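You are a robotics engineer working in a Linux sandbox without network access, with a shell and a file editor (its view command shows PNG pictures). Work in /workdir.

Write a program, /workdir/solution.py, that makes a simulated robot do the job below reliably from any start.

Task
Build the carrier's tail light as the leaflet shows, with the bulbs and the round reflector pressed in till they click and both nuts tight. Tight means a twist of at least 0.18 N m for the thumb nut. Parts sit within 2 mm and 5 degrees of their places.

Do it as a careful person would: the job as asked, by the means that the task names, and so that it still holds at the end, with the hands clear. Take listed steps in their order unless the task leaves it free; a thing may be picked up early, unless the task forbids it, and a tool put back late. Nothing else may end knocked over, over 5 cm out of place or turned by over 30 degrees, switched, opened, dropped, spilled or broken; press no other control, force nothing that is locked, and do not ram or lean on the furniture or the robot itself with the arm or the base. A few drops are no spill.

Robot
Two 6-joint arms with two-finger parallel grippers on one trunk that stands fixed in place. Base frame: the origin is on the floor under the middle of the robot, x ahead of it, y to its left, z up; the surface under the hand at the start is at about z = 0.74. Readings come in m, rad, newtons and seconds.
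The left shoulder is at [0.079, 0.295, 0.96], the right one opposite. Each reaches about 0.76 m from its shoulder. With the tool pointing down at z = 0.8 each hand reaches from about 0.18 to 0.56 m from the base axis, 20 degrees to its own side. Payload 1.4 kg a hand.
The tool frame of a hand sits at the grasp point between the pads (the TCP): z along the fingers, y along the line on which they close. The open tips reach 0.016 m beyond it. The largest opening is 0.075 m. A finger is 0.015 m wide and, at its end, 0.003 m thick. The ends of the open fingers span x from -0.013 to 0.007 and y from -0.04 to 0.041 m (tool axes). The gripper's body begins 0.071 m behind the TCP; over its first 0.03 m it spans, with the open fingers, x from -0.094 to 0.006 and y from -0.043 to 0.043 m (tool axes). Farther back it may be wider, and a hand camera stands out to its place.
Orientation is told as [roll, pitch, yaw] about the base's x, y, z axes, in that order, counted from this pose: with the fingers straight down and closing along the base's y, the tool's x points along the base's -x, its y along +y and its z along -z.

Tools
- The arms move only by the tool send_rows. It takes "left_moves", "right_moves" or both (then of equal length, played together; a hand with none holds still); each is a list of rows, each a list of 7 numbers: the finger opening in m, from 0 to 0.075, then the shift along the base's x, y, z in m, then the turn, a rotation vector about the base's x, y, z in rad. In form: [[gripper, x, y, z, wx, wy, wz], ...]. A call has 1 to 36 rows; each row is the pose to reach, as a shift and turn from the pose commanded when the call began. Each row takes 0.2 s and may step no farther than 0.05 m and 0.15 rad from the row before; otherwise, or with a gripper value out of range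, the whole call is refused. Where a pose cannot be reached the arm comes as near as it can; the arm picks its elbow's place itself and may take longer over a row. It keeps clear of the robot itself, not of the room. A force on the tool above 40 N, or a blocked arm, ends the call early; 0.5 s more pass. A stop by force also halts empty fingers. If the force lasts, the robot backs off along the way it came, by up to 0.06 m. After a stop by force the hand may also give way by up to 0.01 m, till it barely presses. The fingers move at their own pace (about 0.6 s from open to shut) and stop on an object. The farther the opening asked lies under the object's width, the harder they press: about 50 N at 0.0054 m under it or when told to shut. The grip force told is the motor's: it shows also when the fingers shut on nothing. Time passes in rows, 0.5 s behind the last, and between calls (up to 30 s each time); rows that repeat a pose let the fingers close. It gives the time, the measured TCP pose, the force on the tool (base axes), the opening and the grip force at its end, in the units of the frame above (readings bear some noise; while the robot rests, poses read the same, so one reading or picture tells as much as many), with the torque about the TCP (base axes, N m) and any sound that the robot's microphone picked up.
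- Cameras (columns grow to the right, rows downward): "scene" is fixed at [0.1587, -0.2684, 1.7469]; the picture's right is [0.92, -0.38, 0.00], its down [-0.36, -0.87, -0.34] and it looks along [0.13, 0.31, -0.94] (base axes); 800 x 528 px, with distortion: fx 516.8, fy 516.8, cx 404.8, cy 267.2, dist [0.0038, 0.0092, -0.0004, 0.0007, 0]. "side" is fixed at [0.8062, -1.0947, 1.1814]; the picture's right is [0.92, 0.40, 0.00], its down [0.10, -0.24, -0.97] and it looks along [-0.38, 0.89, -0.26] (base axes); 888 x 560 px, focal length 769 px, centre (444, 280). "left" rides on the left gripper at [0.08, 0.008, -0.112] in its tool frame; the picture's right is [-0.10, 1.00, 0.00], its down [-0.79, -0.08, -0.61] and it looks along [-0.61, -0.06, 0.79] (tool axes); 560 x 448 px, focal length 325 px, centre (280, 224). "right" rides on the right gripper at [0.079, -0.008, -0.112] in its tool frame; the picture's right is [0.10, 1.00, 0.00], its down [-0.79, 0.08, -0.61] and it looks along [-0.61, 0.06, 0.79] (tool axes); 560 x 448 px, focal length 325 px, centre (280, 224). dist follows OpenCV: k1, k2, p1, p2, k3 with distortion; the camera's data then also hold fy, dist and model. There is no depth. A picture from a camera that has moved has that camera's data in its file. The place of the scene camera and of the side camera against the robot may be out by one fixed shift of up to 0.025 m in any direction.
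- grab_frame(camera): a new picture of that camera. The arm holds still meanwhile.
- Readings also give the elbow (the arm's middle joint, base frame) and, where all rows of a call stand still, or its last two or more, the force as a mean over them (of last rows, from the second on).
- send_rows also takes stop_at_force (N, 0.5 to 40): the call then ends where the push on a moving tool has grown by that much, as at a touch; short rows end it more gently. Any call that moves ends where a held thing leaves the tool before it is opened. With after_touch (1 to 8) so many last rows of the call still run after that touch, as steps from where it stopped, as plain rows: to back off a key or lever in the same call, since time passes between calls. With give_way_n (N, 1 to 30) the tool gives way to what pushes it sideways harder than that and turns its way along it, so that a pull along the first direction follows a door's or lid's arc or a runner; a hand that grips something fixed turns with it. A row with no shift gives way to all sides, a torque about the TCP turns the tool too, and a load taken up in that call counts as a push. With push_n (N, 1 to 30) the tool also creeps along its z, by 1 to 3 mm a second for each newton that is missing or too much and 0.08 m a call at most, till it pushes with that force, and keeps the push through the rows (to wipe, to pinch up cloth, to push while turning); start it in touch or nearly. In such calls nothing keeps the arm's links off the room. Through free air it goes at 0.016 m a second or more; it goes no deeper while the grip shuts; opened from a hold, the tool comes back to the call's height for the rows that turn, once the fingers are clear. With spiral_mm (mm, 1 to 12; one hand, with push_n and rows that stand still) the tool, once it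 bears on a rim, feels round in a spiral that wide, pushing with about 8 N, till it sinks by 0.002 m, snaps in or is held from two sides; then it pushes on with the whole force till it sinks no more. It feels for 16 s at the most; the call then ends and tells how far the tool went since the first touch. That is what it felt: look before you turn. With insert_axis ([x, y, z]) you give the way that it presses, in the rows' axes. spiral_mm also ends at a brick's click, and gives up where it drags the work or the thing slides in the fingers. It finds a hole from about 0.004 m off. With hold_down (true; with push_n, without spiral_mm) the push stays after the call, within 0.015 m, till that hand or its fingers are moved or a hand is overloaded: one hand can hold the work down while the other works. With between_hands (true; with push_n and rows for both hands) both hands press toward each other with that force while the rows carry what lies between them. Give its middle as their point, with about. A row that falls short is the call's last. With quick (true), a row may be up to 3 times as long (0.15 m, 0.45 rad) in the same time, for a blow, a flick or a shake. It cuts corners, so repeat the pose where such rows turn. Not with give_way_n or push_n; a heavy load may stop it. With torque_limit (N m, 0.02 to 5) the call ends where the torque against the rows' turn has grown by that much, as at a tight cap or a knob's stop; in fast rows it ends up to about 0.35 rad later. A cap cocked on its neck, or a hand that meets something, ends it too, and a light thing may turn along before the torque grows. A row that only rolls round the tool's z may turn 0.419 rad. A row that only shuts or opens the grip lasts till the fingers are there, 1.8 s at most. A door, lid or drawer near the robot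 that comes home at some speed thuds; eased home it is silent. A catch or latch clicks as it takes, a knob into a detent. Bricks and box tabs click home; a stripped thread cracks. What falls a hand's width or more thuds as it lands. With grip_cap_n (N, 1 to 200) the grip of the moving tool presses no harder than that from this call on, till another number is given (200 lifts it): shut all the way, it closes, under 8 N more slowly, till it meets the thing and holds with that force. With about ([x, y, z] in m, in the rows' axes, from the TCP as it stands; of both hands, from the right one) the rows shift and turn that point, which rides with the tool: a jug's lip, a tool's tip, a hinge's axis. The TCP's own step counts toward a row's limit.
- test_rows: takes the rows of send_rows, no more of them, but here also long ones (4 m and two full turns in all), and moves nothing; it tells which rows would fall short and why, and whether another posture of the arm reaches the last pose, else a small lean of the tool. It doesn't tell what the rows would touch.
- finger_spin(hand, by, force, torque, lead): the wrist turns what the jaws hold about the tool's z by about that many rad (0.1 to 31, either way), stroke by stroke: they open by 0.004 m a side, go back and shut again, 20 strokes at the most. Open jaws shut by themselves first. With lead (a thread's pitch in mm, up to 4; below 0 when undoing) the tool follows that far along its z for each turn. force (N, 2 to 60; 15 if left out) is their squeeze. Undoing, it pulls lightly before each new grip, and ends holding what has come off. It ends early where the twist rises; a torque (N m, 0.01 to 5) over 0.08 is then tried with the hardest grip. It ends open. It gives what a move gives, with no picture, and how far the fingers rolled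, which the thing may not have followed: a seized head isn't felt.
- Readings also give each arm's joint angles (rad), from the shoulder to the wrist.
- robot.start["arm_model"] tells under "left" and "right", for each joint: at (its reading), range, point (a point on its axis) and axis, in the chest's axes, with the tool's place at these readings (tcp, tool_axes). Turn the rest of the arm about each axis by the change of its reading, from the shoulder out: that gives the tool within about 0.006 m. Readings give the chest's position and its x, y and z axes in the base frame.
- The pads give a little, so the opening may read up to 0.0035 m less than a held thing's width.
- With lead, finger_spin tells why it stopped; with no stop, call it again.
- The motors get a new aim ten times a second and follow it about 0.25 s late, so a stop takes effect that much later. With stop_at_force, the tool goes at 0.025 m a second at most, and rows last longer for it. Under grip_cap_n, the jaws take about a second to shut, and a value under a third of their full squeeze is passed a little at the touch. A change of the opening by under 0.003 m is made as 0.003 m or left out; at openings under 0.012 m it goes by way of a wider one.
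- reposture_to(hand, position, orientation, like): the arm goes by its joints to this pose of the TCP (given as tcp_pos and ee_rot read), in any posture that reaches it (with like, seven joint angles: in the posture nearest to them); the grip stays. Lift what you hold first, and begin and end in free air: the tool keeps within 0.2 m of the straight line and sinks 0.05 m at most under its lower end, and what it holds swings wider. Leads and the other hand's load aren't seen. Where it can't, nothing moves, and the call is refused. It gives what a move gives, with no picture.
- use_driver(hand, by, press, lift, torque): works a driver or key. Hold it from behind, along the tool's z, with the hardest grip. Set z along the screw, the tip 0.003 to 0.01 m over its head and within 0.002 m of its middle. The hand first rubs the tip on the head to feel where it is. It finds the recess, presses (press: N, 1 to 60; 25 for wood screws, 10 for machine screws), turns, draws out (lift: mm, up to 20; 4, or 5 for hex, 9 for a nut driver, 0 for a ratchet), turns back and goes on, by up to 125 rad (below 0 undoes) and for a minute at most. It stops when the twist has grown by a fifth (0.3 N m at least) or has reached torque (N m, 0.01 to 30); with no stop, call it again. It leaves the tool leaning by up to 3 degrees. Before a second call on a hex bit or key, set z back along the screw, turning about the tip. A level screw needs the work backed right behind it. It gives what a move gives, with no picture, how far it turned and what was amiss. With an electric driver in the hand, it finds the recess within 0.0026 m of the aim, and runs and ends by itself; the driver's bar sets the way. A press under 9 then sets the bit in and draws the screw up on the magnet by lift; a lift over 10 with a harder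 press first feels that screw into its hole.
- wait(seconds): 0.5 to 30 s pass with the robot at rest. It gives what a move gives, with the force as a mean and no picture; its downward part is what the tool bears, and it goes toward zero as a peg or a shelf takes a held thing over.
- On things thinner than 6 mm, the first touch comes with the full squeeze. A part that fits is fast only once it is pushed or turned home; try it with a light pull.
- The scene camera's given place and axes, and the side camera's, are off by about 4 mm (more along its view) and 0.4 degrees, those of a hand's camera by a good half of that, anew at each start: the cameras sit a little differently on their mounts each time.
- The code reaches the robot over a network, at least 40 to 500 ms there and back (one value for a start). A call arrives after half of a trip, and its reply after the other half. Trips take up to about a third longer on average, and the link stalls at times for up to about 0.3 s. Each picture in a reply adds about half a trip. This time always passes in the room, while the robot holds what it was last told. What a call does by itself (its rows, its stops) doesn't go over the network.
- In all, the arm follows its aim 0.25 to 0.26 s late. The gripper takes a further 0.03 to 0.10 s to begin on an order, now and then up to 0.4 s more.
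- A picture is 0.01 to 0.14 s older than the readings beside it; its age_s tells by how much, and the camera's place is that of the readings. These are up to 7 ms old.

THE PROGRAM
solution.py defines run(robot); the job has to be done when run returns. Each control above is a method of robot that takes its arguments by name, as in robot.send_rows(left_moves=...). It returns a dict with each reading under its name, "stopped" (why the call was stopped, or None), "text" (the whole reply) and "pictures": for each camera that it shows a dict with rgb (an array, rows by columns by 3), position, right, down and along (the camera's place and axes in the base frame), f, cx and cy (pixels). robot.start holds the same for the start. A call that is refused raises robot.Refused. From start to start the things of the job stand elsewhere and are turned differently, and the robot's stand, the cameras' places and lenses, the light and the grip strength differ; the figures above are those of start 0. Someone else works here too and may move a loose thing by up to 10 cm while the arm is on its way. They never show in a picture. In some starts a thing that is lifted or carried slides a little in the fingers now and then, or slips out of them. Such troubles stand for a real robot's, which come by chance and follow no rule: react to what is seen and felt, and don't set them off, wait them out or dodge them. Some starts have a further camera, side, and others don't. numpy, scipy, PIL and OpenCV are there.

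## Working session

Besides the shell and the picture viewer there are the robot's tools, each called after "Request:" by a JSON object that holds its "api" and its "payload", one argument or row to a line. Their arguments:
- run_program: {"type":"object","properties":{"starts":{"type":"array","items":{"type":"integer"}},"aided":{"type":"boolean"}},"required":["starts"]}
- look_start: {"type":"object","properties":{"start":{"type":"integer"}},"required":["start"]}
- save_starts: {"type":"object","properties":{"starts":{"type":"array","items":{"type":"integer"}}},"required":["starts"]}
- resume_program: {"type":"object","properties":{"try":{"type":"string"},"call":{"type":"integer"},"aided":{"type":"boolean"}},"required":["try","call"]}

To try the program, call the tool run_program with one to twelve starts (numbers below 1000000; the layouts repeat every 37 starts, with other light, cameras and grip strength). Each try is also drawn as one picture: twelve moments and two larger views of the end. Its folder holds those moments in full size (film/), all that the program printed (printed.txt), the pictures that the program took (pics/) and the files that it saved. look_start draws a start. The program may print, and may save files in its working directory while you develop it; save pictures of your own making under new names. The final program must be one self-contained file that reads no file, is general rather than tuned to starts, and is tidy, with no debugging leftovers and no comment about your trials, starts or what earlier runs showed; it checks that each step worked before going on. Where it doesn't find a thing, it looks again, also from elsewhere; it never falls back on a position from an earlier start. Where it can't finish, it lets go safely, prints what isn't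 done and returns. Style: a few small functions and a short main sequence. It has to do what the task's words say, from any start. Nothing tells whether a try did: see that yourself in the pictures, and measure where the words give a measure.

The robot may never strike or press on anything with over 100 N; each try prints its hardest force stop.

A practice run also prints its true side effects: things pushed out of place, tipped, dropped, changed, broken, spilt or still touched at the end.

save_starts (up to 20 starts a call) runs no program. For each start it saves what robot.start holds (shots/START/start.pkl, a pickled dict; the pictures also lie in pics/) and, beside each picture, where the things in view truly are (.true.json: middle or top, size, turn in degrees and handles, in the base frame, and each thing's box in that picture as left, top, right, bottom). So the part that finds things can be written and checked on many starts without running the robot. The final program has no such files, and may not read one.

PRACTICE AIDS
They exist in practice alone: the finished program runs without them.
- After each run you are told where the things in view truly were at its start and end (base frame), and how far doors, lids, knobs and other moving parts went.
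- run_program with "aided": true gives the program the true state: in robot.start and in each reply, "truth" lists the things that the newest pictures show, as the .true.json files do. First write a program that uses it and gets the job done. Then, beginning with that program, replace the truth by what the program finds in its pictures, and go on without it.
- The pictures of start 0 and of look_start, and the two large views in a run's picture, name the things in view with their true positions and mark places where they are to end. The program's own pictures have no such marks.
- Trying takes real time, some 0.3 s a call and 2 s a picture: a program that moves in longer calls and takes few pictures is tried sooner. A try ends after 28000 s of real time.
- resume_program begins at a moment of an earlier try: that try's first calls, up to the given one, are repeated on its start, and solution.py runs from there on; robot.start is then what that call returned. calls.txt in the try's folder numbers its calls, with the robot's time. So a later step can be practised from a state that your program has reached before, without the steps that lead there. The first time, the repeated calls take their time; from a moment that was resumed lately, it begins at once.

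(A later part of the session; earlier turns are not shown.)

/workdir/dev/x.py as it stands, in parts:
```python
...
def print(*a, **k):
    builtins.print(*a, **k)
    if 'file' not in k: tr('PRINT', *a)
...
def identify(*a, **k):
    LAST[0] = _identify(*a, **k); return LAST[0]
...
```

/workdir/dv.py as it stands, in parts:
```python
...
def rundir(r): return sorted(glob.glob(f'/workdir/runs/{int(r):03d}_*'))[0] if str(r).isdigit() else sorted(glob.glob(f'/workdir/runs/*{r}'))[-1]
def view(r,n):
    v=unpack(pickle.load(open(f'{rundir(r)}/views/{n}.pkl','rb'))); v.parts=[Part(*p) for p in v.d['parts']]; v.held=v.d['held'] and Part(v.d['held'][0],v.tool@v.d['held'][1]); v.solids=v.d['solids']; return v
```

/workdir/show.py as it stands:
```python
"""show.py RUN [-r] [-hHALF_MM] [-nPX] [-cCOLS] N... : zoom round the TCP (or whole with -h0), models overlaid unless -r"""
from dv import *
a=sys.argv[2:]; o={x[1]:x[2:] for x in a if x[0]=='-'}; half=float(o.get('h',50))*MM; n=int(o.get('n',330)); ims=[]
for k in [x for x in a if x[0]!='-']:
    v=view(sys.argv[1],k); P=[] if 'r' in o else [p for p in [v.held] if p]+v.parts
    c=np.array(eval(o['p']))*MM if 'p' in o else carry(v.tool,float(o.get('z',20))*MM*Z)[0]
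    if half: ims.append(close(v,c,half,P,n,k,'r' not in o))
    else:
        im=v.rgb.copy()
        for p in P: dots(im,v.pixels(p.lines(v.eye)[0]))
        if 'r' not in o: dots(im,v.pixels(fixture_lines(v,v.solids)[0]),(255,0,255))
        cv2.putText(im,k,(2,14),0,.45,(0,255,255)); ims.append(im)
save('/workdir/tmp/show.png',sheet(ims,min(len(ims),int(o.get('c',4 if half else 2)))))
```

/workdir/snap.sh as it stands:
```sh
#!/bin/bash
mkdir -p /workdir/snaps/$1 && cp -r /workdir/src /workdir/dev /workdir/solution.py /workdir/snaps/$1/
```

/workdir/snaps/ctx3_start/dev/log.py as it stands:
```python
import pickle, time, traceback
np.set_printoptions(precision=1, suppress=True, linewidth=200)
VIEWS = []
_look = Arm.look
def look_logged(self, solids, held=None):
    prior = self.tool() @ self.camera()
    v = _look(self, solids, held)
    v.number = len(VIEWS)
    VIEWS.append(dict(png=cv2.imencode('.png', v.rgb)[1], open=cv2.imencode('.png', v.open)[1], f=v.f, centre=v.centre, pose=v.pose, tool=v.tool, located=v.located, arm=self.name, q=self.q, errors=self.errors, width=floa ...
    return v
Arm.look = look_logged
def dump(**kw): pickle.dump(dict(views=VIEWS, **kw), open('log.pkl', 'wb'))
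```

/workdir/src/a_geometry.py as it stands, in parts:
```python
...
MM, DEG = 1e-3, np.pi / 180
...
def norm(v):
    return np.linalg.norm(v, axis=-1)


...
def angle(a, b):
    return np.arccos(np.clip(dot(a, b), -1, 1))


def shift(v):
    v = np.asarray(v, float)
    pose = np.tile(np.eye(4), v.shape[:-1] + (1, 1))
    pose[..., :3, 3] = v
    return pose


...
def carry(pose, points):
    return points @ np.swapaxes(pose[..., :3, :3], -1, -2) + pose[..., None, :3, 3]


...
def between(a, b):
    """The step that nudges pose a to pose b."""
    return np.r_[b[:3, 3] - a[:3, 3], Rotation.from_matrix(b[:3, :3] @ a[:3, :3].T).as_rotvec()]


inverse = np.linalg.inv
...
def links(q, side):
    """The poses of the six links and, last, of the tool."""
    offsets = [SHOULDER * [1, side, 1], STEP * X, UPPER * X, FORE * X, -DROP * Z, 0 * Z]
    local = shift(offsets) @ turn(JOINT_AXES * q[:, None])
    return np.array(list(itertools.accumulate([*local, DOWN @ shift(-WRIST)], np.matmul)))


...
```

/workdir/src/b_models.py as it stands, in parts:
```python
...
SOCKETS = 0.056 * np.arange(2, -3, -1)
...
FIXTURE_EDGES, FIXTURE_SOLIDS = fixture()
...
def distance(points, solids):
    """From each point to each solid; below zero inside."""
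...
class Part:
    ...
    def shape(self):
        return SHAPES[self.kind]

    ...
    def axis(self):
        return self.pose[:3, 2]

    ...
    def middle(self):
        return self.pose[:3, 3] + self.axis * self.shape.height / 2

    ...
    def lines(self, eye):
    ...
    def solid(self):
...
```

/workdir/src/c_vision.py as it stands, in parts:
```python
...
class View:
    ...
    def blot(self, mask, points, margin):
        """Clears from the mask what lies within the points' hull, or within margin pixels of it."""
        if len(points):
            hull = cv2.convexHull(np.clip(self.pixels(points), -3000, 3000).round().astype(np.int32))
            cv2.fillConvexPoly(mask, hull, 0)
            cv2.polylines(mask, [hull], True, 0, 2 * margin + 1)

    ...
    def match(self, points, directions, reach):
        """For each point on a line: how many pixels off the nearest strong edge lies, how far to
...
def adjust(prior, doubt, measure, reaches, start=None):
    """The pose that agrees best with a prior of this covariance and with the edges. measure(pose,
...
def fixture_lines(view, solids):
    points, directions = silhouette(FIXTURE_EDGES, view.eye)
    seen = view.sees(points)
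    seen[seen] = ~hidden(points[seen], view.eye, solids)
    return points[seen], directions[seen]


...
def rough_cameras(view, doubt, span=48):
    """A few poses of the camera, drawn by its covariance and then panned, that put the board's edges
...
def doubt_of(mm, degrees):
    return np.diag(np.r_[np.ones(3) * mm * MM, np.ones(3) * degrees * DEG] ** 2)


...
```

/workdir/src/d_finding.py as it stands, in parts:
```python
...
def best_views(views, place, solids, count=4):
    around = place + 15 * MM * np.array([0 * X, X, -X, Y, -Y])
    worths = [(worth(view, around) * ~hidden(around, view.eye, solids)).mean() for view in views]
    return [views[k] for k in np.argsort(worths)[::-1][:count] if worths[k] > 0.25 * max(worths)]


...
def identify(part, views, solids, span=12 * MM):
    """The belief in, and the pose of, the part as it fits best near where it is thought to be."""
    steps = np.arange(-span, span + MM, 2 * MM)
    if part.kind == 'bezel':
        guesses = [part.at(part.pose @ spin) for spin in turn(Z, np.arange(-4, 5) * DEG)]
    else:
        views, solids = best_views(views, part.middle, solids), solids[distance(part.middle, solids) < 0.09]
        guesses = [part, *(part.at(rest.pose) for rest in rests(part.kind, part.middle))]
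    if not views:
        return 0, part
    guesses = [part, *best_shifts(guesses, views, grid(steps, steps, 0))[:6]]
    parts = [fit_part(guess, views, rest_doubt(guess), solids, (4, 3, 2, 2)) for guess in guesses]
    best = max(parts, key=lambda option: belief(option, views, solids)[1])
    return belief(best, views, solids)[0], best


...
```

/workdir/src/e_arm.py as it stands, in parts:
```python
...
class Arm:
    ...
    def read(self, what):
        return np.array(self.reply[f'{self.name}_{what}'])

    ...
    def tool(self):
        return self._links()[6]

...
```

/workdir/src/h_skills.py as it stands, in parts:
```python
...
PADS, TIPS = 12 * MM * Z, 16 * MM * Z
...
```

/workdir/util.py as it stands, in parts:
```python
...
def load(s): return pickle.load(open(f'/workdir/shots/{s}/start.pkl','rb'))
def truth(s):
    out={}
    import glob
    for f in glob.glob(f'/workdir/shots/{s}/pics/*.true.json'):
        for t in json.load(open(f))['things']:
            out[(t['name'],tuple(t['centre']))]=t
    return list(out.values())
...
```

```bash
cd /workdir; cat > tmp/l5.py <<'E'
from dv import *
rows=[]
for run in ['026_start2','026_start3','026_start4','026_start5']:
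    L=[l.split() for l in open(rundir(run)+'/lags.txt')]
    for a,b in zip(L,L[1:]):
        side=int(a[1]); q0,a0,a1,q1=np.array(a[5:],float).reshape(4,6)
        P=lambda q:carry(links(q,side)[6],PADS)[0]
        rows.append((run[-1],int(a[0]),a[3],a[4],int(a[2]),P(q1)-P(q0),P(a1)-P(q0),P(a1)-P(q1),q0[2],P(a0)-P(q0)))
S=[r for r in rows if r[3]=='slide']
print(len(S))
for lo,hi in [(-3,-.5),(-5,-3),(-8,-5),(-11,-8),(-16,-11),(-30,-16)]:
  for blo,bhi in[(0,.8),(.8,1.3),(1.3,3)]:
    R=[r for r in S if lo<r[5][2]*1e3<=hi and blo<r[8]<=bhi and r[7][2]>-.008]
    if R: 
        lat=np.array([norm(r[5][:2]) for r in R])*1e3; lead=np.array([r[7][2] for r in R])*1e3
        print('dz',lo,hi,'bend',blo,len(R),'lateral med %.1f p90 %.1f'%tuple(np.percentile(lat,[50,90])),'lead z after: p10 %.1f med %.1f p90 %.1f'%tuple(np.percentile(lead,[10,50,90])))
C=[r for r in rows if r[2]=='centre']; print('centre calls',len(C),'all',len(rows))
import collections; print(collections.Counter((r[2],r[3]) for r in rows).most_common())
print('lead z hist (all down slides)',np.histogram([r[7][2]*1e3 for r in S if r[6][2]<-.002],np.arange(-20,6,1))[0])
E
./py tmp/l5.py; L=$(grep -n 'miss \[0.4 -0.3 5.5\]' runs/026_start5/trace.txt | cut -d: -f1); sed -n "$((L-18)),$((L))p" runs/026_start5/trace.txt | cut -c1-120
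```

```text
907
dz -3 -0.5 bend 0 1 lateral med 2.8 p90 2.8 lead z after: p10 -2.9 med -2.9 p90 -2.9
dz -3 -0.5 bend 0.8 25 lateral med 1.1 p90 2.3 lead z after: p10 -7.3 med -4.0 p90 -2.1
dz -3 -0.5 bend 1.3 21 lateral med 0.6 p90 1.7 lead z after: p10 -6.1 med -4.6 p90 -2.0
dz -5 -3 bend 0 1 lateral med 0.2 p90 0.2 lead z after: p10 -6.9 med -6.9 p90 -6.9
dz -5 -3 bend 0.8 17 lateral med 1.1 p90 2.2 lead z after: p10 -5.9 med -3.7 p90 -0.9
dz -5 -3 bend 1.3 16 lateral med 1.2 p90 2.2 lead z after: p10 -6.3 med -3.4 p90 -0.6
dz -8 -5 bend 0 6 lateral med 0.8 p90 1.3 lead z after: p10 -7.6 med -4.2 p90 -3.9
dz -8 -5 bend 0.8 33 lateral med 1.4 p90 2.9 lead z after: p10 -5.0 med -3.5 p90 0.1
dz -8 -5 bend 1.3 44 lateral med 1.1 p90 2.2 lead z after: p10 -4.0 med -2.4 p90 -1.0
dz -11 -8 bend 0 10 lateral med 1.6 p90 2.2 lead z after: p10 -5.8 med -4.1 p90 -1.4
dz -11 -8 bend 0.8 52 lateral med 1.4 p90 2.8 lead z after: p10 -4.5 med -2.9 p90 -0.6
dz -11 -8 bend 1.3 56 lateral med 1.1 p90 2.3 lead z after: p10 -3.1 med -1.9 p90 -0.9
dz -16 -11 bend 0 6 lateral med 1.7 p90 3.3 lead z after: p10 -5.9 med -3.7 p90 -2.1
dz -16 -11 bend 0.8 34 lateral med 1.1 p90 2.7 lead z after: p10 -5.0 med -2.8 p90 -0.9
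dz -16 -11 bend 1.3 50 lateral med 1.6 p90 3.1 lead z after: p10 -3.3 med -2.0 p90 -0.4
dz -30 -16 bend 0 1 lateral med 2.5 p90 2.5 lead z after: p10 2.6 med 2.6 p90 2.6
dz -30 -16 bend 0.8 9 lateral med 0.6 p90 1.3 lead z after: p10 -7.2 med -5.9 p90 -4.6
dz -30 -16 bend 1.3 2 lateral med 2.5 p90 3.3 lead z after: p10 -4.9 med -3.4 p90 -2.0
centre calls 2792 all 4802
[(('centre', 'approach'), 2395), (('follow', 'slide'), 907), (('follow', 'fly'), 819), (('centre', 'insert'), 397), (('grip', 'take'), 91), (('grip', 'look_at'), 80), (('grip', 'let_go'), 69), (('grip', 'free_hand'), 34), (('press', 'press_home'), 10)]
lead z hist (all down slides) [20  9  4  7  7  8  4 10  9 10 11 13 25 20 27 44 80 88 72 34 13  3  1  0  0]
 #190 250s send_r l n4 [37.3 8.4 -9.2]  tcp[486.1 228.2 798.1] F[-9.6  2.2  1. ] T0.08 w51.0/0 
 #191 look l ok tool [111.7 312.4 800.2] corr [0.3 -0.3 0.5] n 57 0.85
   hover belief cup 0.51 [114.2 310.2 759.5]
 #192 251s send_r l n1 [3.4 -2.8 -0.6]  tcp[490.0 225.3 798.6] F[ 1.  -1.1  0.3] T0.00 w51.0/0 
 #193 252s send_r l n1 [-1.3 0.6 0.2]  tcp[488.9 225.6 800.2] F[-10.5   1.2  -0.3] T0.02 w51.0/0 
 #194 253s send_r l n1 [-0.5 0.5 0.1]  tcp[489.9 225.7 800.5] F[ 2.6 -0.4 -0.1] T-0.03 w51.0/0 
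 #195 254s send_r l n1 [-1.1 0.4 0.2]  tcp[488.6 225.4 799.9] F[ 2.8 -0.7  0. ] T0.00 w51.0/0 
 #196 255s send_r l n1 [0.1 0.4 0.0]  tcp[488.6 225.7 799.9] F[ 1.  -0.5 -0.8] T0.01 w51.0/0 
 #197 256s send_r l n3 [-1.7 -0.5 -19.7]  tcp[488.7 225.7 785.5] F[-4.   0.8  1. ] T0.02 w51.0/0 
 #198 257s send_r l n3 [-0.0 0.1 -12.3]  tcp[488.2 225.6 773.4] F[-1.2  0.2  0.7] T-0.02 w51.0/0 
 #199 258s send_r l n1 [1.5 0.3 -0.2]  tcp[488.2 226.0 771.8] F[-4.1  0.3  0.5] T-0.01 w51.0/0 
 #200 259s send_r l n1 [0.4 0.2 -0.1]  tcp[489.9 224.3 772.4] F[ 7.9 -0.6 -1.7] T-0.07 w51.0/0 
 #201 260s send_r l n1 [-2.6 1.3 0.5]  tcp[486.5 226.5 769.1] F[ 1.7 -0.4  0.3] T0.01 w51.0/0 
 #202 261s send_r l n1 [4.0 -0.7 -0.7]  tcp[490.0 226.0 769.2] F[ 2.3 -0.5  0.5] T-0.01 w51.0/0 
 #203 262s send_r l n1 [-1.2 0.2 0.2]  tcp[488.7 226.9 768.2] F[-4.8  0.8  0.5] T-0.02 w51.0/0 
 #204 263s send_r l n1 [4.4 -0.6 10.5]  tcp[490.9 226.0 775.0] F[-5.9  1.3 -0.6] T-0.02 w51.0/0 
 #205 263s send_r l n1 [-2.1 -0.7 0.3]  tcp[492.0 225.0 776.7] F[10.8 -2.1 -2.5] T-0.07 w51.0/0 
 #206 264s send_r l n1 [-3.0 0.9 0.5]  tcp[489.0 226.0 778.3] F[ 3.5 -1.6  0.6] T0.02 w51.0/0 
   approached [112.8 310.4 762.6] miss [0.4 -0.3 5.5]
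```

```bash
cd /workdir; cat > tmp/s2.py <<'E'
from dv import *
import re
# pairs of examine views near a socket: belief in a bulb (no colour) in that seat, present or absent
for run in ['026_start2','026_start3','026_start4','026_start5','018_start0']:
    d=rundir(run); T=open(d+'/trace.txt').read().split('\n'); looks=[]; out=[]
    s=int(run.split('start')[1]); o=np.array([t['centre'] for t in truth(s%37) if t['name']=='lens bezel'][0])*[1,1,0]-[.097,0,0]
    for l in T:
        m=re.match(r' #(\d+) look',l)
        if m: looks.append(int(m[1]))
        m=re.match(r'   (examined|EXAMINE FAILED) (\w+) \w+ \[(\S+) (\S+) (\S+)\]',l)
        if m and abs(float(m[3]))<6 and abs(float(m[4]))<120 and float(m[5])>775:
            V=[view(run,n) for n in looks[-2:]]; y=SOCKETS[abs(SOCKETS-float(m[4])*MM).argmin()]
            present=any(t['name'].endswith('bulb') and norm(np.array(t['centre'])-o-[0,y,.788])<.005 for v in V for t in v.d['truth'])
            solids=np.array([*FIXTURE_SOLIDS,*[p.solid() for p in V[0].parts if p.kind!='bulb']])
            sc,p=identify(Part('bulb',shift([0,y,.77])),V,solids)
            out.append('%s%.2f/%.0f'%('+' if present else '-',sc,1e3*norm(p.middle-[0,y,.788])))
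    print(run,*out)
E
./py tmp/s2.py
```

```text
026_start2 -0.61/31 -0.00/0 -0.00/0 -0.00/0 -0.00/0 +0.00/0 +0.00/0
026_start3 -0.63/3 -0.00/0 -0.43/33 -0.00/0 -0.00/0 +0.00/0 +0.00/0
026_start4 -0.00/0 -0.00/0 -0.00/0 -0.00/0 -0.00/0 +0.00/0 +0.00/0 +0.00/0 +0.00/0
026_start5 -0.68/2 -0.00/0 -0.00/0 -0.00/0
018_start0
```

```bash
cd /workdir; ./snap.sh before_rework >/dev/null; python3 - <<'E'
import re
p='src/d_finding.py'; s=open(p).read()
s=s.replace("""        views, solids = best_views(views, part.middle, solids), solids[distance(part.middle, solids) < 0.09]
""","""        views = best_views(views, part.middle + part.shape.height / 2 * Z, solids)
        solids = solids[distance(part.middle, solids) < 0.09]
""")
open(p,'w').write(s)
E
sed -i "s/sc,p=identify(Part('bulb',shift(\[0,y,.77\])),V,solids)/sc,p=identify(Part('bulb',shift([0,y,.77]),sys.argv[1]),V,solids)/" tmp/s2.py; ./py tmp/s2.py ''; ./py tmp/s2.py white
```

```text
026_start2 -0.29/7 -0.42/2 -0.37/2 -0.46/31 -0.40/3 +0.63/1 +0.67/2
026_start3 -0.42/3 -0.44/2 -0.48/3 -0.52/2 -0.42/2 +0.76/1 +0.48/1
026_start4 -0.47/3 -0.41/3 -0.30/3 -0.53/3 -0.42/33 +0.78/1 +0.71/1 +0.58/1 +0.62/0
026_start5 -0.46/3 -0.44/3 -0.39/3 -0.44/3
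018_start0
026_start2 -0.29/7 -0.42/2 -0.37/2 -0.46/31 -0.40/3 +0.63/1 +0.67/2
026_start3 -0.42/3 -0.44/2 -0.48/3 -0.52/2 -0.42/2 +0.76/1 +0.48/1
026_start4 -0.47/3 -0.41/3 -0.30/3 -0.53/3 -0.42/33 +0.78/1 +0.71/1 +0.58/1 +0.62/0
026_start5 -0.46/3 -0.44/3 -0.39/3 -0.44/3
018_start0
```

```bash
cd /workdir; grep -i 'cup' runs/026_start5/printed.txt | tail -8 | cut -c1-200; cat > tmp/s3.py <<'E'
from dv import *
import re, d_finding
def rd(tilt,zz):
    def rest_doubt(part):
        t = 1 if abs(part.axis[2]) > 0.995 and part.pose[2,3]<.755 else tilt
        return doubt_of(np.array([3, 3, zz if t>1 else .9]), np.array([t, t, 10]))
    return rest_doubt
for run in ['026_start2','026_start3','026_start4','026_start5']:
    d=rundir(run); T=open(d+'/trace.txt').read().split('\n'); looks=[]; out=[]
    s=int(run.split('start')[1]); o=np.array([t['centre'] for t in truth(s%37) if t['name']=='lens bezel'][0])*[1,1,0]-[.097,0,0]
    for l in T:
        m=re.match(r' #(\d+) look',l)
        if m: looks.append(int(m[1]))
        m=re.match(r'   (examined|EXAMINE FAILED) (\w+) \w+ \[(\S+) (\S+) (\S+)\]',l)
        if m and abs(float(m[3]))<6 and abs(float(m[4]))<120 and float(m[5])>775:
            V=[view(run,n) for n in looks[-2:]]; y=SOCKETS[abs(SOCKETS-float(m[4])*MM).argmin()]; kind=m[2]
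            t=min([t for v in V for t in v.d['truth'] if t['name'].endswith(kind)],key=lambda t:norm(np.array(t['centre'])-o-[0,y,.785]))
            solids=np.array([*FIXTURE_SOLIDS,*[p.solid() for p in V[0].parts if p.kind!=kind or abs(p.middle[1]-y)>.02]])
            row='%s %s %s true %s t%d '%(run[-1],looks[-1],kind,(np.array(t['centre'])-o-[0,y,0])*1e3,t['tilt'])
            for a in (5,2.5),(5,1):
                d_finding.rest_doubt=rd(*a)
                sc,p=identify(Part(kind,shift([0,y,.769])),V,solids)
                row+=' | %.2f %s t%.0f'%(sc,(p.middle-[0,y,0])*1e3,angle(p.axis,Z)/DEG)
            print(row)
E
./py tmp/s3.py
```

```text
trying again: the cup sits wrong in the hand
trying again: the cup sits wrong in the hand
trying again: the cup sits wrong in the hand
trying again: the cup sits wrong in the hand
trying again: the cup sits wrong in the hand
trying again: the cup sits wrong in the hand
trying again: the cup sits wrong in the hand
not done: cup, bulb, bulb, bulb, bulb, bulb, lens, lens, lens, lens, lens, bezel, nut, nut, reflector
2 99 cup true [ -1.   0. 780.] t0  | 0.52 [ -0.4   0.1 780.3] t1 | 0.52 [ -0.4   0.1 780.2] t1
2 139 cup true [  0.  -0. 780.] t0  | 0.41 [  0.6   0.8 780.7] t5 | 0.43 [  0.6   0.7 780.2] t5
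2 192 cup true [  1.   0. 780.] t0  | 0.46 [  1.7   0.2 780. ] t7 | 0.46 [  1.7   0.2 780. ] t7
2 248 cup true [  0.   0. 780.] t0  | 0.50 [ -1.    0.2 781.9] t2 | 0.48 [  0.3   0.3 780.3] t3
2 310 cup true [  0.   0. 780.] t0  | 0.56 [ -0.4   0.6 781.1] t3 | 0.55 [ -0.4   0.5 781. ] t3
2 489 bulb true [  0.   0. 788.] t0  | 0.65 [ -0.   -0.2 789.7] t2 | 0.64 [  0.3  -0.2 789. ] t1
2 652 bulb true [  0.  -0. 788.] t0  | 0.66 [ -0.1  -0.3 790.8] t2 | 0.69 [  0.5  -0.5 790.3] t2
3 246 cup true [  0.  -1. 780.] t0  | 0.57 [  0.   -0.4 780.1] t0 | 0.57 [  0.   -0.4 780. ] t0
3 296 cup true [  0.  -0. 780.] t0  | 0.55 [  0.3   0.  780.1] t2 | 0.55 [  0.2  -0.  780.1] t2
3 327 cup true [  0.  -1. 780.] t0  | 0.53 [ -0.3  -0.5 780.5] t0 | 0.53 [ -0.3  -0.5 780.4] t0
3 379 cup true [  0.   0. 780.] t0  | 0.56 [  0.9  -0.  779.9] t2 | 0.57 [  0.9  -0.  780. ] t2
3 451 cup true [  0.   0. 780.] t0  | 0.45 [  1.1   0.  779.7] t6 | 0.44 [  0.8  -0.  780.1] t5
3 755 bulb true [  1.  -1. 788.] t0  | 0.75 [  0.4  -0.1 789.6] t0 | 0.72 [ -0.4  -0.9 789.4] t7
3 972 bulb true [  1.   0. 788.] t0  | 0.54 [  0.6  -1.  790.1] t3 | 0.54 [  0.6  -0.8 788.7] t1
4 90 cup true [ -1.  -0. 780.] t0  | 0.54 [ -0.6   0.3 780.7] t1 | 0.54 [ -0.6   0.4 780.5] t1
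4 141 cup true [  0.  -0. 780.] t0  | 0.52 [  1.3  -0.1 779.3] t5 | 0.51 [  1.2   0.1 779.7] t4
4 182 cup true [  0.   1. 780.] t0  | 0.54 [ -0.5   0.9 780.7] t2 | 0.55 [ -0.3   0.8 780.3] t1
4 337 cup true [  0.   0. 780.] t0  | 0.47 [  1.4   0.1 779.1] t5 | 0.47 [  1.2   0.1 779.7] t4
4 400 cup true [  0.   1. 780.] t0  | 0.51 [ -0.4   0.9 781.4] t3 | 0.53 [ -0.3   1.  781.1] t3
4 447 bulb true [  0.  -0. 788.] t0  | 0.71 [ -0.1  -0.2 789.2] t1 | 0.74 [ -0.3  -0.1 789. ] t1
4 581 bulb true [  0.  -0. 788.] t0  | 0.71 [  0.6  -0.1 789.1] t1 | 0.67 [  0.7  -0.3 788.8] t0
4 684 bulb true [  0.  -0. 788.] t0  | 0.57 [ -0.3  -0.4 790.1] t2 | 0.57 [  0.1  -0.3 788.6] t2
4 949 bulb true [  0.  -0. 787.] t0  | 0.61 [  0.3  -0.4 787.9] t1 | 0.58 [  0.4  -0.4 787.6] t1
5 92 cup true [  0.   0. 780.] t0  | 0.59 [  0.6  -0.3 780. ] t1 | 0.59 [  0.6  -0.3 780. ] t1
5 133 cup true [ -1.   1. 780.] t0  | 0.51 [ -0.6   0.2 780.2] t1 | 0.51 [ -0.5   0.2 780.1] t1
5 185 cup true [  0.   0. 780.] t0  | 0.64 [  0.3  -0.1 780.7] t1 | 0.64 [  0.3  -0.2 780.6] t1
5 276 cup true [ -1.   1. 782.] t10  | 0.50 [ -1.    1.5 779.9] t3 | 0.50 [ -1.    1.5 779.9] t3
```

```bash
cd /workdir; sed -i "s/for a in (5,2.5),(5,1):/for a in (1,.9),(4,1):/; s/row+=' | %.2f %s t%.0f'%(sc,(p.middle-\[0,y,0\])\*1e3,angle(p.axis,Z)\/DEG)/top=carry(p.pose,p.shape.height*Z)[0]-[0,y,0]; row+=' | %.2f off %.1f z %.1f t%.0f'%(sc,1e3*norm(top[:2]),1e3*top[2],angle(p.axis,Z)\/DEG)/" tmp/s3.py; ./py tmp/s3.py | grep cup; ./py - <<'E'
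from dv import *
for f in sorted(glob.glob('runs/026_start5/views/*.pkl'),key=lambda f:int(os.path.basename(f)[:-4]))[-22:]:
    D=pickle.load(open(f,'rb')); print(os.path.basename(f),[(t['centre'],t['tilt']) for t in D['truth'] if t['name'].endswith('cup') and t['tilt']>0][:2])
E
```

```text
2 99 cup true [ -1.   0. 780.] t0  | 0.51 off 0.4 z 791.2 t0 | 0.52 off 0.4 z 791.2 t1
2 139 cup true [  0.  -0. 780.] t0  | 0.39 off 0.4 z 791.4 t0 | 0.42 off 0.3 z 791.1 t3
2 192 cup true [  1.   0. 780.] t0  | 0.45 off 0.6 z 791.7 t0 | 0.44 off 0.4 z 790.9 t6
2 248 cup true [  0.   0. 780.] t0  | 0.51 off 0.7 z 792.6 t0 | 0.52 off 0.4 z 791.3 t3
2 310 cup true [  0.   0. 780.] t0  | 0.53 off 0.6 z 791.7 t1 | 0.55 off 0.5 z 791.9 t3
3 246 cup true [  0.  -1. 780.] t0  | 0.57 off 0.3 z 791.1 t0 | 0.58 off 0.3 z 791.0 t0
3 296 cup true [  0.  -0. 780.] t0  | 0.55 off 0.2 z 791.1 t0 | 0.57 off 0.2 z 791.0 t1
3 327 cup true [  0.  -1. 780.] t0  | 0.53 off 0.5 z 791.4 t0 | 0.53 off 0.5 z 791.4 t0
3 379 cup true [  0.   0. 780.] t0  | 0.56 off 0.6 z 791.0 t0 | 0.55 off 0.5 z 790.9 t2
3 451 cup true [  0.   0. 780.] t0  | 0.45 off 0.6 z 791.5 t0 | 0.43 off 0.6 z 791.3 t2
4 90 cup true [ -1.  -0. 780.] t0  | 0.53 off 0.5 z 791.4 t0 | 0.53 off 0.5 z 791.5 t1
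4 141 cup true [  0.  -0. 780.] t0  | 0.52 off 0.4 z 791.3 t0 | 0.51 off 0.4 z 791.3 t0
4 182 cup true [  0.   1. 780.] t0  | 0.53 off 0.7 z 791.2 t0 | 0.54 off 0.7 z 791.3 t1
4 337 cup true [  0.   0. 780.] t0  | 0.45 off 0.5 z 791.6 t0 | 0.47 off 0.4 z 790.7 t3
4 400 cup true [  0.   1. 780.] t0  | 0.51 off 1.0 z 791.8 t1 | 0.52 off 1.0 z 792.1 t3
5 92 cup true [  0.   0. 780.] t0  | 0.60 off 0.7 z 791.0 t0 | 0.59 off 0.7 z 791.0 t1
5 133 cup true [ -1.   1. 780.] t0  | 0.51 off 0.6 z 791.1 t0 | 0.51 off 0.6 z 791.1 t1
5 185 cup true [  0.   0. 780.] t0  | 0.64 off 0.4 z 791.5 t0 | 0.64 off 0.4 z 791.6 t1
5 276 cup true [ -1.   1. 782.] t10  | 0.48 off 2.4 z 790.6 t0 | 0.50 off 2.3 z 790.9 t3
281.pkl [([0.372, -0.135, 0.782], 10)]
283.pkl [([0.372, -0.135, 0.782], 10)]
303.pkl [([0.372, -0.135, 0.782], 10)]
305.pkl [([0.373, -0.192, 0.804], 1), ([0.372, -0.135, 0.782], 10)]
311.pkl [([0.374, -0.193, 0.794], 1), ([0.372, -0.135, 0.782], 10)]
317.pkl [([0.373, -0.193, 0.794], 14), ([0.372, -0.135, 0.782], 10)]
327.pkl [([0.376, -0.197, 0.79], 17), ([0.372, -0.135, 0.782], 10)]
338.pkl [([0.377, -0.2, 0.792], 19), ([0.372, -0.135, 0.782], 10)]
346.pkl [([0.377, -0.199, 0.79], 25), ([0.372, -0.135, 0.782], 10)]
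360.pkl [([0.381, -0.206, 0.787], 27), ([0.372, -0.135, 0.782], 10)]
368.pkl [([0.381, -0.209, 0.813], 35), ([0.372, -0.135, 0.782], 10)]
370.pkl [([0.381, -0.209, 0.814], 35), ([0.372, -0.135, 0.782], 10)]
372.pkl [([0.381, -0.209, 0.814], 35), ([0.372, -0.135, 0.782], 10)]
374.pkl [([0.381, -0.209, 0.814], 35), ([0.372, -0.135, 0.782], 10)]
376.pkl [([0.381, -0.209, 0.814], 35), ([0.372, -0.135, 0.782], 10)]
378.pkl [([0.381, -0.209, 0.814], 35), ([0.372, -0.135, 0.782], 10)]
380.pkl [([0.381, -0.209, 0.814], 35), ([0.372, -0.135, 0.782], 10)]
382.pkl [([0.381, -0.209, 0.814], 35), ([0.372, -0.135, 0.782], 10)]
384.pkl [([0.381, -0.209, 0.814], 35), ([0.372, -0.135, 0.782], 10)]
386.pkl [([0.381, -0.209, 0.814], 35), ([0.372, -0.135, 0.782], 10)]
388.pkl [([0.38, -0.209, 0.815], 35), ([0.372, -0.135, 0.782], 10)]
390.pkl [([0.38, -0.209, 0.815], 35), ([0.372, -0.135, 0.782], 10)]
```

```bash
cd /workdir; sed -n '/^CHECKPOINT 207/,/#219 look/p' runs/026_start5/trace.txt | cut -c1-150; ./py show.py 026_start5 -h0 212 216 219 243
```

```text
CHECKPOINT 207 cup2 cpu 32
 #208 268s send_r l n9 [66.5 -48.6 -10.7]  tcp[547.9 177.7 790.9] F[-4.9  1.  -0.1] T-0.08 w51.0/0 
 #209 269s wait l n0  {'seconds': 0.5} tcp[548.9 178.1 791.8] F[-5.5  0.  -1.1] T-0.02 w51.0/0 
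 #210 270s wait l n0  {'seconds': 0.5} tcp[549.0 178.1 791.9] F[-4.8  0.6 -1.5] T-0.01 w51.0/0 
 #211 272s send_r l n2 [0.0 0.0 0.0]  tcp[554.0 177.8 796.8] F[-0.1  0.1 -0.7] T0.01 w75.0/0 
 #212 look l UNLOCATED tool [183.0 260.1 797.1] corr [0.0 0.0 0.0] n 47 0.87
 #213 276s send_r l n13 [39.5 7.5 74.1]  tcp[591.9 185.4 869.5] F[14.1  0.7 -0.2] T-0.04 w75.0/0 
 #214 277s wait l n0  {'seconds': 0.5} tcp[590.5 185.2 860.2] F[14.9  0.6 -0.1] T0.03 w75.0/0 
 #215 278s wait l n0  {'seconds': 0.5} tcp[590.5 185.2 860.3] F[14.4  0.   0.3] T0.02 w75.0/0 
 #216 look l UNLOCATED tool [222.2 267.5 856.3] corr [0.0 0.0 0.0] n 58 0.86
   examined cup chrome [234.3 256.6 750.4] tilt 0 belief 0.50 moved 9.5 ['cup[225.0 256.0 751.0] t0 z[0.74, 0.762]']
PLAN cup[234.3 256.6 739.4] ax(-0.3 0.2) chrome -> cup[0.0 -56.0 769.0] ax(0.0 0.0) left cost 0.6 lean -20 width 37 tool z [0.34, 0.06, -0.94]
 #217 282s send_r l n13 [14.5 -19.4 -56.3]  tcp[608.9 166.4 814.9] F[12.  -2.9  0.2] T0.05 w48.0/0 
 #218 283s wait l n0  {'seconds': 0.5} tcp[608.7 165.8 814.4] F[ 4.2 -1.  -1. ] T0.00 w48.0/0 
 #219 look l UNLOCATED tool [234.2 254.3 804.0] corr [0.0 0.0 0.0] n 0 nan
```

View /workdir/tmp/show.png

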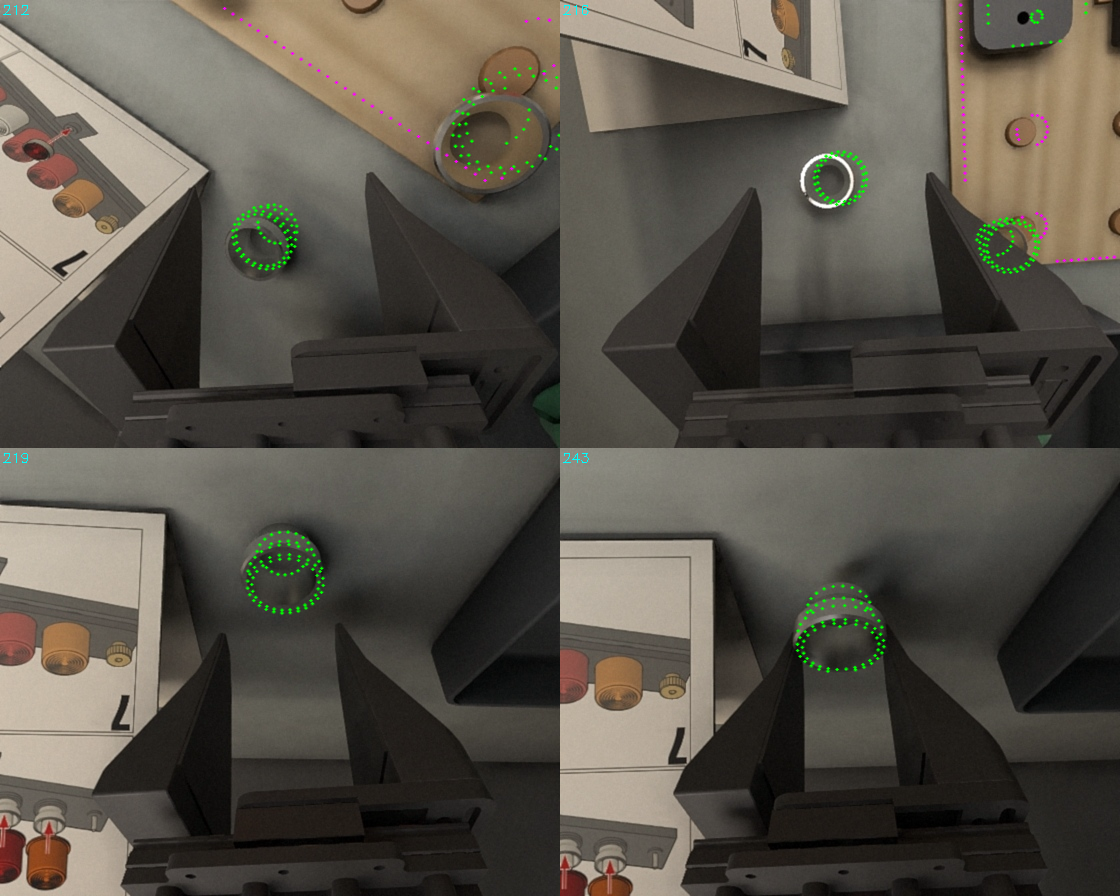

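```bash
cd /workdir; cat > tmp/u1.py <<'E'
from dv import *
np.set_printoptions(precision=2)
for n in (149,151,183,185,191,212,216,219,243,247,281,283):
    try: v=view('026_start5',n)
    except: continue
    print(n,v.located,'q',v.d['q'],'err',(v.d['errors'][[0,1,2,3,4,5,14,15,16,19]]*1e3).round(0), 'tool z',v.tool[:3,2])
E
./py tmp/u1.py; grep -c UNLOCATED runs/026_*/trace.txt; grep -c 'look . ok' runs/026_*/trace.txt; grep -h 'look . ok' runs/026_*/trace.txt | sed 's/.*corr \[\([^]]*\)\].*/\1/' | awk '{d=sqrt($1*$1+$2*$2+$3*$3); h[int(d)]++} END{for(k=0;k<30;k++) if(h[k]) printf "%d:%d ",k,h[k]}'
```

```text
149 True q [-0.65  1.01  1.11 -0.05 -0.03  0.07] err [ 47.   8.  -4.  -1. -15.   2. -95. -12.  38.   5.] tool z [-0.22  0.12 -0.97]
151 True q [-0.32  0.75  1.26  0.09 -0.02  0.01] err [ 47.   8.  -4.  -1. -15.   2. -95. -12.  38.   5.] tool z [-0.48  0.13 -0.87]
183 True q [-1.16  0.57  0.76  0.25  0.52 -1.49] err [ 47.   8.  -4.  -2. -15.   2. -96. -12.  38.   5.] tool z [ 0.44  0.25 -0.87]
185 True q [-1.11  0.54  0.69  0.18  0.44 -0.53] err [ 47.   8.  -4.  -2. -15.   2. -96. -12.  39.   5.] tool z [ 0.35  0.25 -0.9 ]
191 True q [-0.17  0.63  0.94  0.32  0.   -0.04] err [ 47.   8.  -4.  -2. -16.   3. -96. -12.  38.   5.] tool z [-0.1   0.01 -1.  ]
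212 False q [-0.06  0.34  0.47  0.21 -0.43  0.6 ] err [ 47.   8.  -4.  -2. -16.   3. -96. -12.  38.   5.] tool z [-0.05 -0.42 -0.91]
216 False q [ 0.01  0.43  0.48  0.15 -0.49  1.53] err [ 47.   8.  -4.  -2. -16.   3. -96. -12.  38.   5.] tool z [-0.   -0.48 -0.88]
219 False q [-0.25  0.51  0.66  0.59  0.12  0.35] err [ 47.   8.  -4.  -2. -16.   3. -96. -12.  38.   5.] tool z [ 0.33  0.03 -0.94]
243 False q [-0.25  0.5   0.69  0.63  0.13  0.3 ] err [ 47.   8.  -4.  -2. -16.   3. -96. -12.  38.   5.] tool z [ 0.33  0.03 -0.94]
247 True q [-0.99  0.61  0.78  0.61  0.02  0.01] err [ 47.   8.  -4.  -2. -16.   2. -96. -12.  38.   5.] tool z [ 0.19 -0.26 -0.95]
281 True q [-0.3   0.81  1.25  0.48  0.27 -1.3 ] err [ 47.   8.  -4.  -2. -17.   2. -97. -12.  38.   5.] tool z [ 0.01  0.27 -0.96]
283 False q [-0.18  1.14  1.83  1.32  0.03 -0.04] err [ 47.   8.  -4.  -2. -17.   2. -97. -12.  38.   5.] tool z [ 0.49 -0.07 -0.87]
runs/026_start2/trace.txt:8
runs/026_start3/trace.txt:15
runs/026_start4/trace.txt:5
runs/026_start5/trace.txt:8
runs/026_start2/trace.txt:181
runs/026_start3/trace.txt:378
runs/026_start4/trace.txt:313
runs/026_start5/trace.txt:80
0:644 1:259 2:37 3:2 4:2 13:1 15:1 18:1 20:1 23:1 24:1 25:1 
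```

```bash
cd /workdir; cat > tmp/u2.py <<'E'
from dv import *
import c_vision
np.set_printoptions(precision=1)
def relocate(v):
    prior=v.pose.copy(); doubt=doubt_of(6,1.5)
    def measure(pose, reach):
        v.pose = pose
        points, directions = fixture_lines(v, v.solids)
        offsets, trust, slopes = v.match(points, directions, reach)
        return offsets, trust, -np.c_[slopes, np.cross(points - v.eye, slopes)]
    fits = [adjust(prior, doubt, measure, (9, 7, 5, 4, 3, 2, 2), start) for start in [prior]+rough_cameras(v, doubt)]
    pose,spread,found=max(fits,key=lambda f:f[2].sum()); 
    tool=pose@inverse(prior)@v.tool
    return between(v.tool,tool)*1e3,len(found),found.mean(),found.sum()
import re
for run in sys.argv[1:]:
  for l in open(rundir(run)+'/trace.txt'):
    m=re.match(r' #(\d+) look . UNLOC.* n (\d+) (\S+)',l)
    if m and int(m[2])>30:
        v=view(run,int(m[1])); 
        if v.held: v.blot(v.open,v.held.lines(v.eye)[0],5)
        d,n,s,f=relocate(v); print(run[-1],m[1],'was',m[2],m[3],'now',n,'%.2f'%s,d,'q',v.d['q'].round(2).tolist(),'held' if v.held else '')
E
./py tmp/u2.py 026_start5 026_start2 026_start3 026_start4; grep '#247 look\|#191 look' runs/026_start5/trace.txt
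```

```text
5 42 was 177 0.35 now 103 0.37 [ -8.3   5.7   7.1 -31.1  58.8  25.8] q [0.22, 0.53, 0.88, 0.42, 0.52, -1.82] 
5 94 was 76 0.55 now 33 0.87 [ 0.7  0.   2.5 -1.5 -1.9 -2.2] q [-0.41, 0.99, 1.7, 0.28, 0.07, -0.15] 
5 212 was 47 0.87 now 47 0.87 [-9.2 -0.2 -2.3  7.2 18.5  0.1] q [-0.06, 0.34, 0.47, 0.21, -0.43, 0.6] 
5 216 was 58 0.86 now 57 0.90 [-9.1 -2.3 -6.9  7.4 16.6 -6.8] q [0.01, 0.43, 0.48, 0.15, -0.49, 1.53] 
5 283 was 52 0.63 now 52 0.60 [ 0.6 -0.1  1.9  6.5 18.1  6.4] q [-0.18, 1.14, 1.83, 1.32, 0.03, -0.04] 
5 303 was 64 0.68 now 64 0.63 [ 0.5  0.3  0.5  2.6 19.   5. ] q [-0.18, 1.13, 1.82, 1.32, 0.02, -0.04] held
2 437 was 159 0.36 now 124 0.67 [ -7.5 -13.1 -38.2 -19.8  -4.3  -2.7] q [0.14, 1.31, 2.57, 2.21, 0.04, 0.01] held
2 582 was 159 0.44 now 162 0.51 [  3.2   2.1   1.5 -20.7  -1.4  -2.6] q [0.15, 1.32, 2.57, 2.2, -0.01, -0.0] held
2 790 was 107 0.37 now 144 0.40 [  26.2  -33.5  -27.4  -86.6   40.4 -149.6] q [1.14, 0.64, 1.23, 1.55, -0.4, -0.34] held
2 792 was 125 0.33 now 132 0.34 [  38.7  -20.4  -27.8  -93.6   33.4 -121.3] q [1.14, 0.64, 1.23, 1.55, -0.4, -0.34] held
2 1021 was 119 0.39 now 135 0.32 [  27.   -40.2  -22.7 -108.9   58.4 -146.3] q [1.15, 0.62, 1.2, 1.52, -0.39, -0.34] held
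3 13 was 103 0.58 now 103 0.58 [-0.6 -2.1 -0.   0.5  0.5 -4.2] q [0.44, 0.97, 1.07, 0.13, -0.48, 1.63] 
3 417 was 241 0.29 now 234 0.37 [ 14.1 -23.  -21.9 -57.4 -58.5 -81.9] q [0.91, 1.13, 2.1, 1.8, 0.12, 0.1] 
3 429 was 207 0.36 now 158 0.52 [ 0.8  2.2 -2.  -5.3 -4.6 -8.3] q [0.91, 1.15, 2.1, 1.8, 0.1, 0.1] held
3 635 was 171 0.39 now 168 0.39 [  3.2   7.3 -18.1 -33.9  41.5 -11. ] q [0.97, 0.75, 1.37, 1.3, -0.69, -0.63] held
3 637 was 162 0.12 now 162 0.25 [  6.2  -1.9  -1.4  -3.8  15.  -21.9] q [0.96, 0.72, 1.35, 1.25, -0.68, -0.64] held
3 757 was 134 0.60 now 133 0.60 [ -2.2  -4.1   3.7  27.1 -13.1 -12. ] q [0.07, 0.69, 0.76, 0.08, 0.56, -1.62] 
3 896 was 178 0.57 now 183 0.60 [-0.7 -7.7  1.9 14.9 21.7  7.8] q [0.86, 1.15, 2.15, 1.84, 0.2, 0.13] held
3 964 was 147 0.59 now 147 0.59 [ -1.1   0.3   0.9  -4.3 -10.6  -0.2] q [-0.46, 0.65, 0.84, 0.18, 0.02, -0.77] held
3 1049 was 182 0.40 now 200 0.53 [ 2.5  0.8 -0.1  3.2 -3.7 -6.2] q [-0.15, 1.26, 2.54, 2.21, 0.01, -0.0] held
3 1576 was 220 0.51 now 221 0.50 [  7.9   1.  -15.1 -54.9  -3.9 -70.6] q [0.55, 1.18, 2.33, 2.06, 0.16, 0.11] held
3 1764 was 108 0.67 now 107 0.68 [-0.4  2.4  0.3 -7.9  4.1 -6.2] q [0.73, 0.87, 1.4, 0.55, -0.01, 1.05] held
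4 682 was 145 0.58 now 147 0.69 [ -0.3   3.6  -0.9 -32.5  -2.    3.8] q [-0.15, 0.74, 1.17, -0.03, -0.32, 0.61] 
4 947 was 129 0.61 now 129 0.61 [-0.6  1.1  0.7 -4.7 -3.8  3.9] q [-0.15, 0.73, 1.15, -0.04, -0.32, 0.61] 
 #191 look l ok tool [111.7 312.4 800.2] corr [0.3 -0.3 0.5] n 57 0.85
 #247 look l ok tool [-1.1 -51.0 820.3] corr [-1.0 0.2 -0.4] n 102 0.78
```

```bash
cd /workdir; cat > tmp/u3.py <<'E'
from dv import *
np.set_printoptions(precision=1)
R=[]
for d in sorted(glob.glob('runs/026*')):
  for f in sorted(glob.glob(d+'/views/*.pkl'),key=lambda f:int(os.path.basename(f)[:-4])):
    D=pickle.load(open(f,'rb')); n=int(os.path.basename(f)[:-4])
    if D['located'] and D['q'][2]<.72:
        tool0=D['prior']@inverse(D['pose'])@D['tool']; c=between(tool0,D['tool'])*1e3; h=D['q'][0]
        print(d[-1],n,D['arm'][0],D['q'].round(2).tolist(),'radial %.1f tang %.1f z %.1f'%(c[0]*np.cos(h)+c[1]*np.sin(h),c[1]*np.cos(h)-c[0]*np.sin(h),c[2]))
E
./py tmp/u3.py | awk '$1==5 || NR%3==0' | head -50; grep -n '^20[7-9]\|^21[0-9]' runs/026_start5/calls.txt | cut -c1-200 | head
```

```text
2 36 r [0.24, 0.58, 0.49, 0.33, 0.48, -1.78] radial -0.3 tang -0.6 z -1.5
2 50 r [0.54, 0.5, 0.68, 0.47, -0.6, 1.42] radial 0.3 tang -0.2 z 0.7
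2 310 l [-0.79, 0.45, 0.55, 0.07, 0.41, -0.57] radial -0.6 tang -1.0 z -0.5
2 510 r [0.22, 0.55, 0.71, 0.6, 0.15, 1.23] radial 0.0 tang 0.6 z 0.2
2 934 r [0.69, 0.42, 0.58, 0.28, 0.5, -1.81] radial -0.2 tang -0.3 z 0.3
3 19 l [-0.01, 0.72, 0.65, -0.08, -0.5, 1.54] radial -1.0 tang -0.5 z -1.1
3 55 r [0.35, 0.39, 0.61, 0.01, -0.55, 0.77] radial -0.5 tang -0.8 z -0.8
3 301 l [-0.26, 0.34, 0.48, 0.29, 0.55, -1.9] radial 0.2 tang -0.9 z 0.3
3 379 l [-0.43, 0.39, 0.43, -0.07, -0.4, 0.43] radial -1.7 tang 0.6 z -1.7
3 755 r [0.25, 0.5, 0.63, -0.05, 0.45, -0.25] radial -0.3 tang -0.4 z 1.2
3 800 l [-0.35, 0.64, 0.57, 0.13, 0.63, -1.4] radial -0.2 tang 0.3 z -0.2
3 835 r [0.5, 0.54, 0.68, 0.11, 0.58, -1.51] radial -0.0 tang -0.0 z 0.2
3 849 r [0.52, 0.41, 0.54, -0.05, 0.46, -0.25] radial 1.2 tang -0.2 z 0.6
3 1409 l [-0.35, 0.63, 0.55, 0.11, 0.62, -1.41] radial -0.1 tang 0.6 z -0.3
3 1484 r [-0.09, 0.78, 0.62, -0.07, 0.27, -1.99] radial 1.0 tang 0.1 z -0.2
3 1504 r [0.52, 0.4, 0.51, -0.06, 0.47, -0.25] radial 0.1 tang -0.0 z -0.4
3 2447 l [-0.69, 0.44, 0.58, 0.03, -0.39, 0.42] radial -1.3 tang -0.5 z 0.4
4 184 l [-0.06, 0.45, 0.66, 0.34, 0.32, -0.48] radial -0.1 tang 0.2 z -0.1
4 398 l [-1.04, 0.51, 0.7, 0.03, 0.5, -1.28] radial 0.1 tang -0.2 z 0.9
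4 584 r [1.01, 0.67, 0.66, -0.03, -0.47, 0.62] radial 0.1 tang -0.2 z -0.8
4 811 r [0.2, 0.49, 0.7, 0.29, -0.01, 0.05] radial -0.1 tang 0.5 z -0.2
4 1301 l [0.03, 0.7, 0.64, 0.05, -0.51, 1.85] radial 0.2 tang -0.4 z 0.4
4 1322 r [0.29, 0.71, 0.65, -0.07, 0.5, -1.58] radial 0.1 tang -0.6 z 0.5
5 17 l [-0.2, 0.75, 0.67, 0.17, -0.51, 1.77] radial -1.9 tang -1.5 z -0.3
5 34 r [-0.52, 0.72, 0.67, -0.1, 0.53, -1.58] radial -0.4 tang -0.1 z -0.2
5 185 l [-1.11, 0.54, 0.69, 0.18, 0.44, -0.53] radial 1.0 tang -0.7 z -0.1
5 274 l [-0.78, 0.42, 0.5, 0.18, -0.52, 1.52] radial -3.2 tang -0.5 z -0.9
207:207 265.5 s send_rows
208:208 268.2 s send_rows
209:209 269.4 s wait
210:210 270.5 s wait
211:211 271.8 s send_rows
212:212 271.9 s grab_frame
213:213 275.7 s send_rows
214:214 276.8 s wait
215:215 278.0 s wait
216:216 278.1 s grab_frame
```

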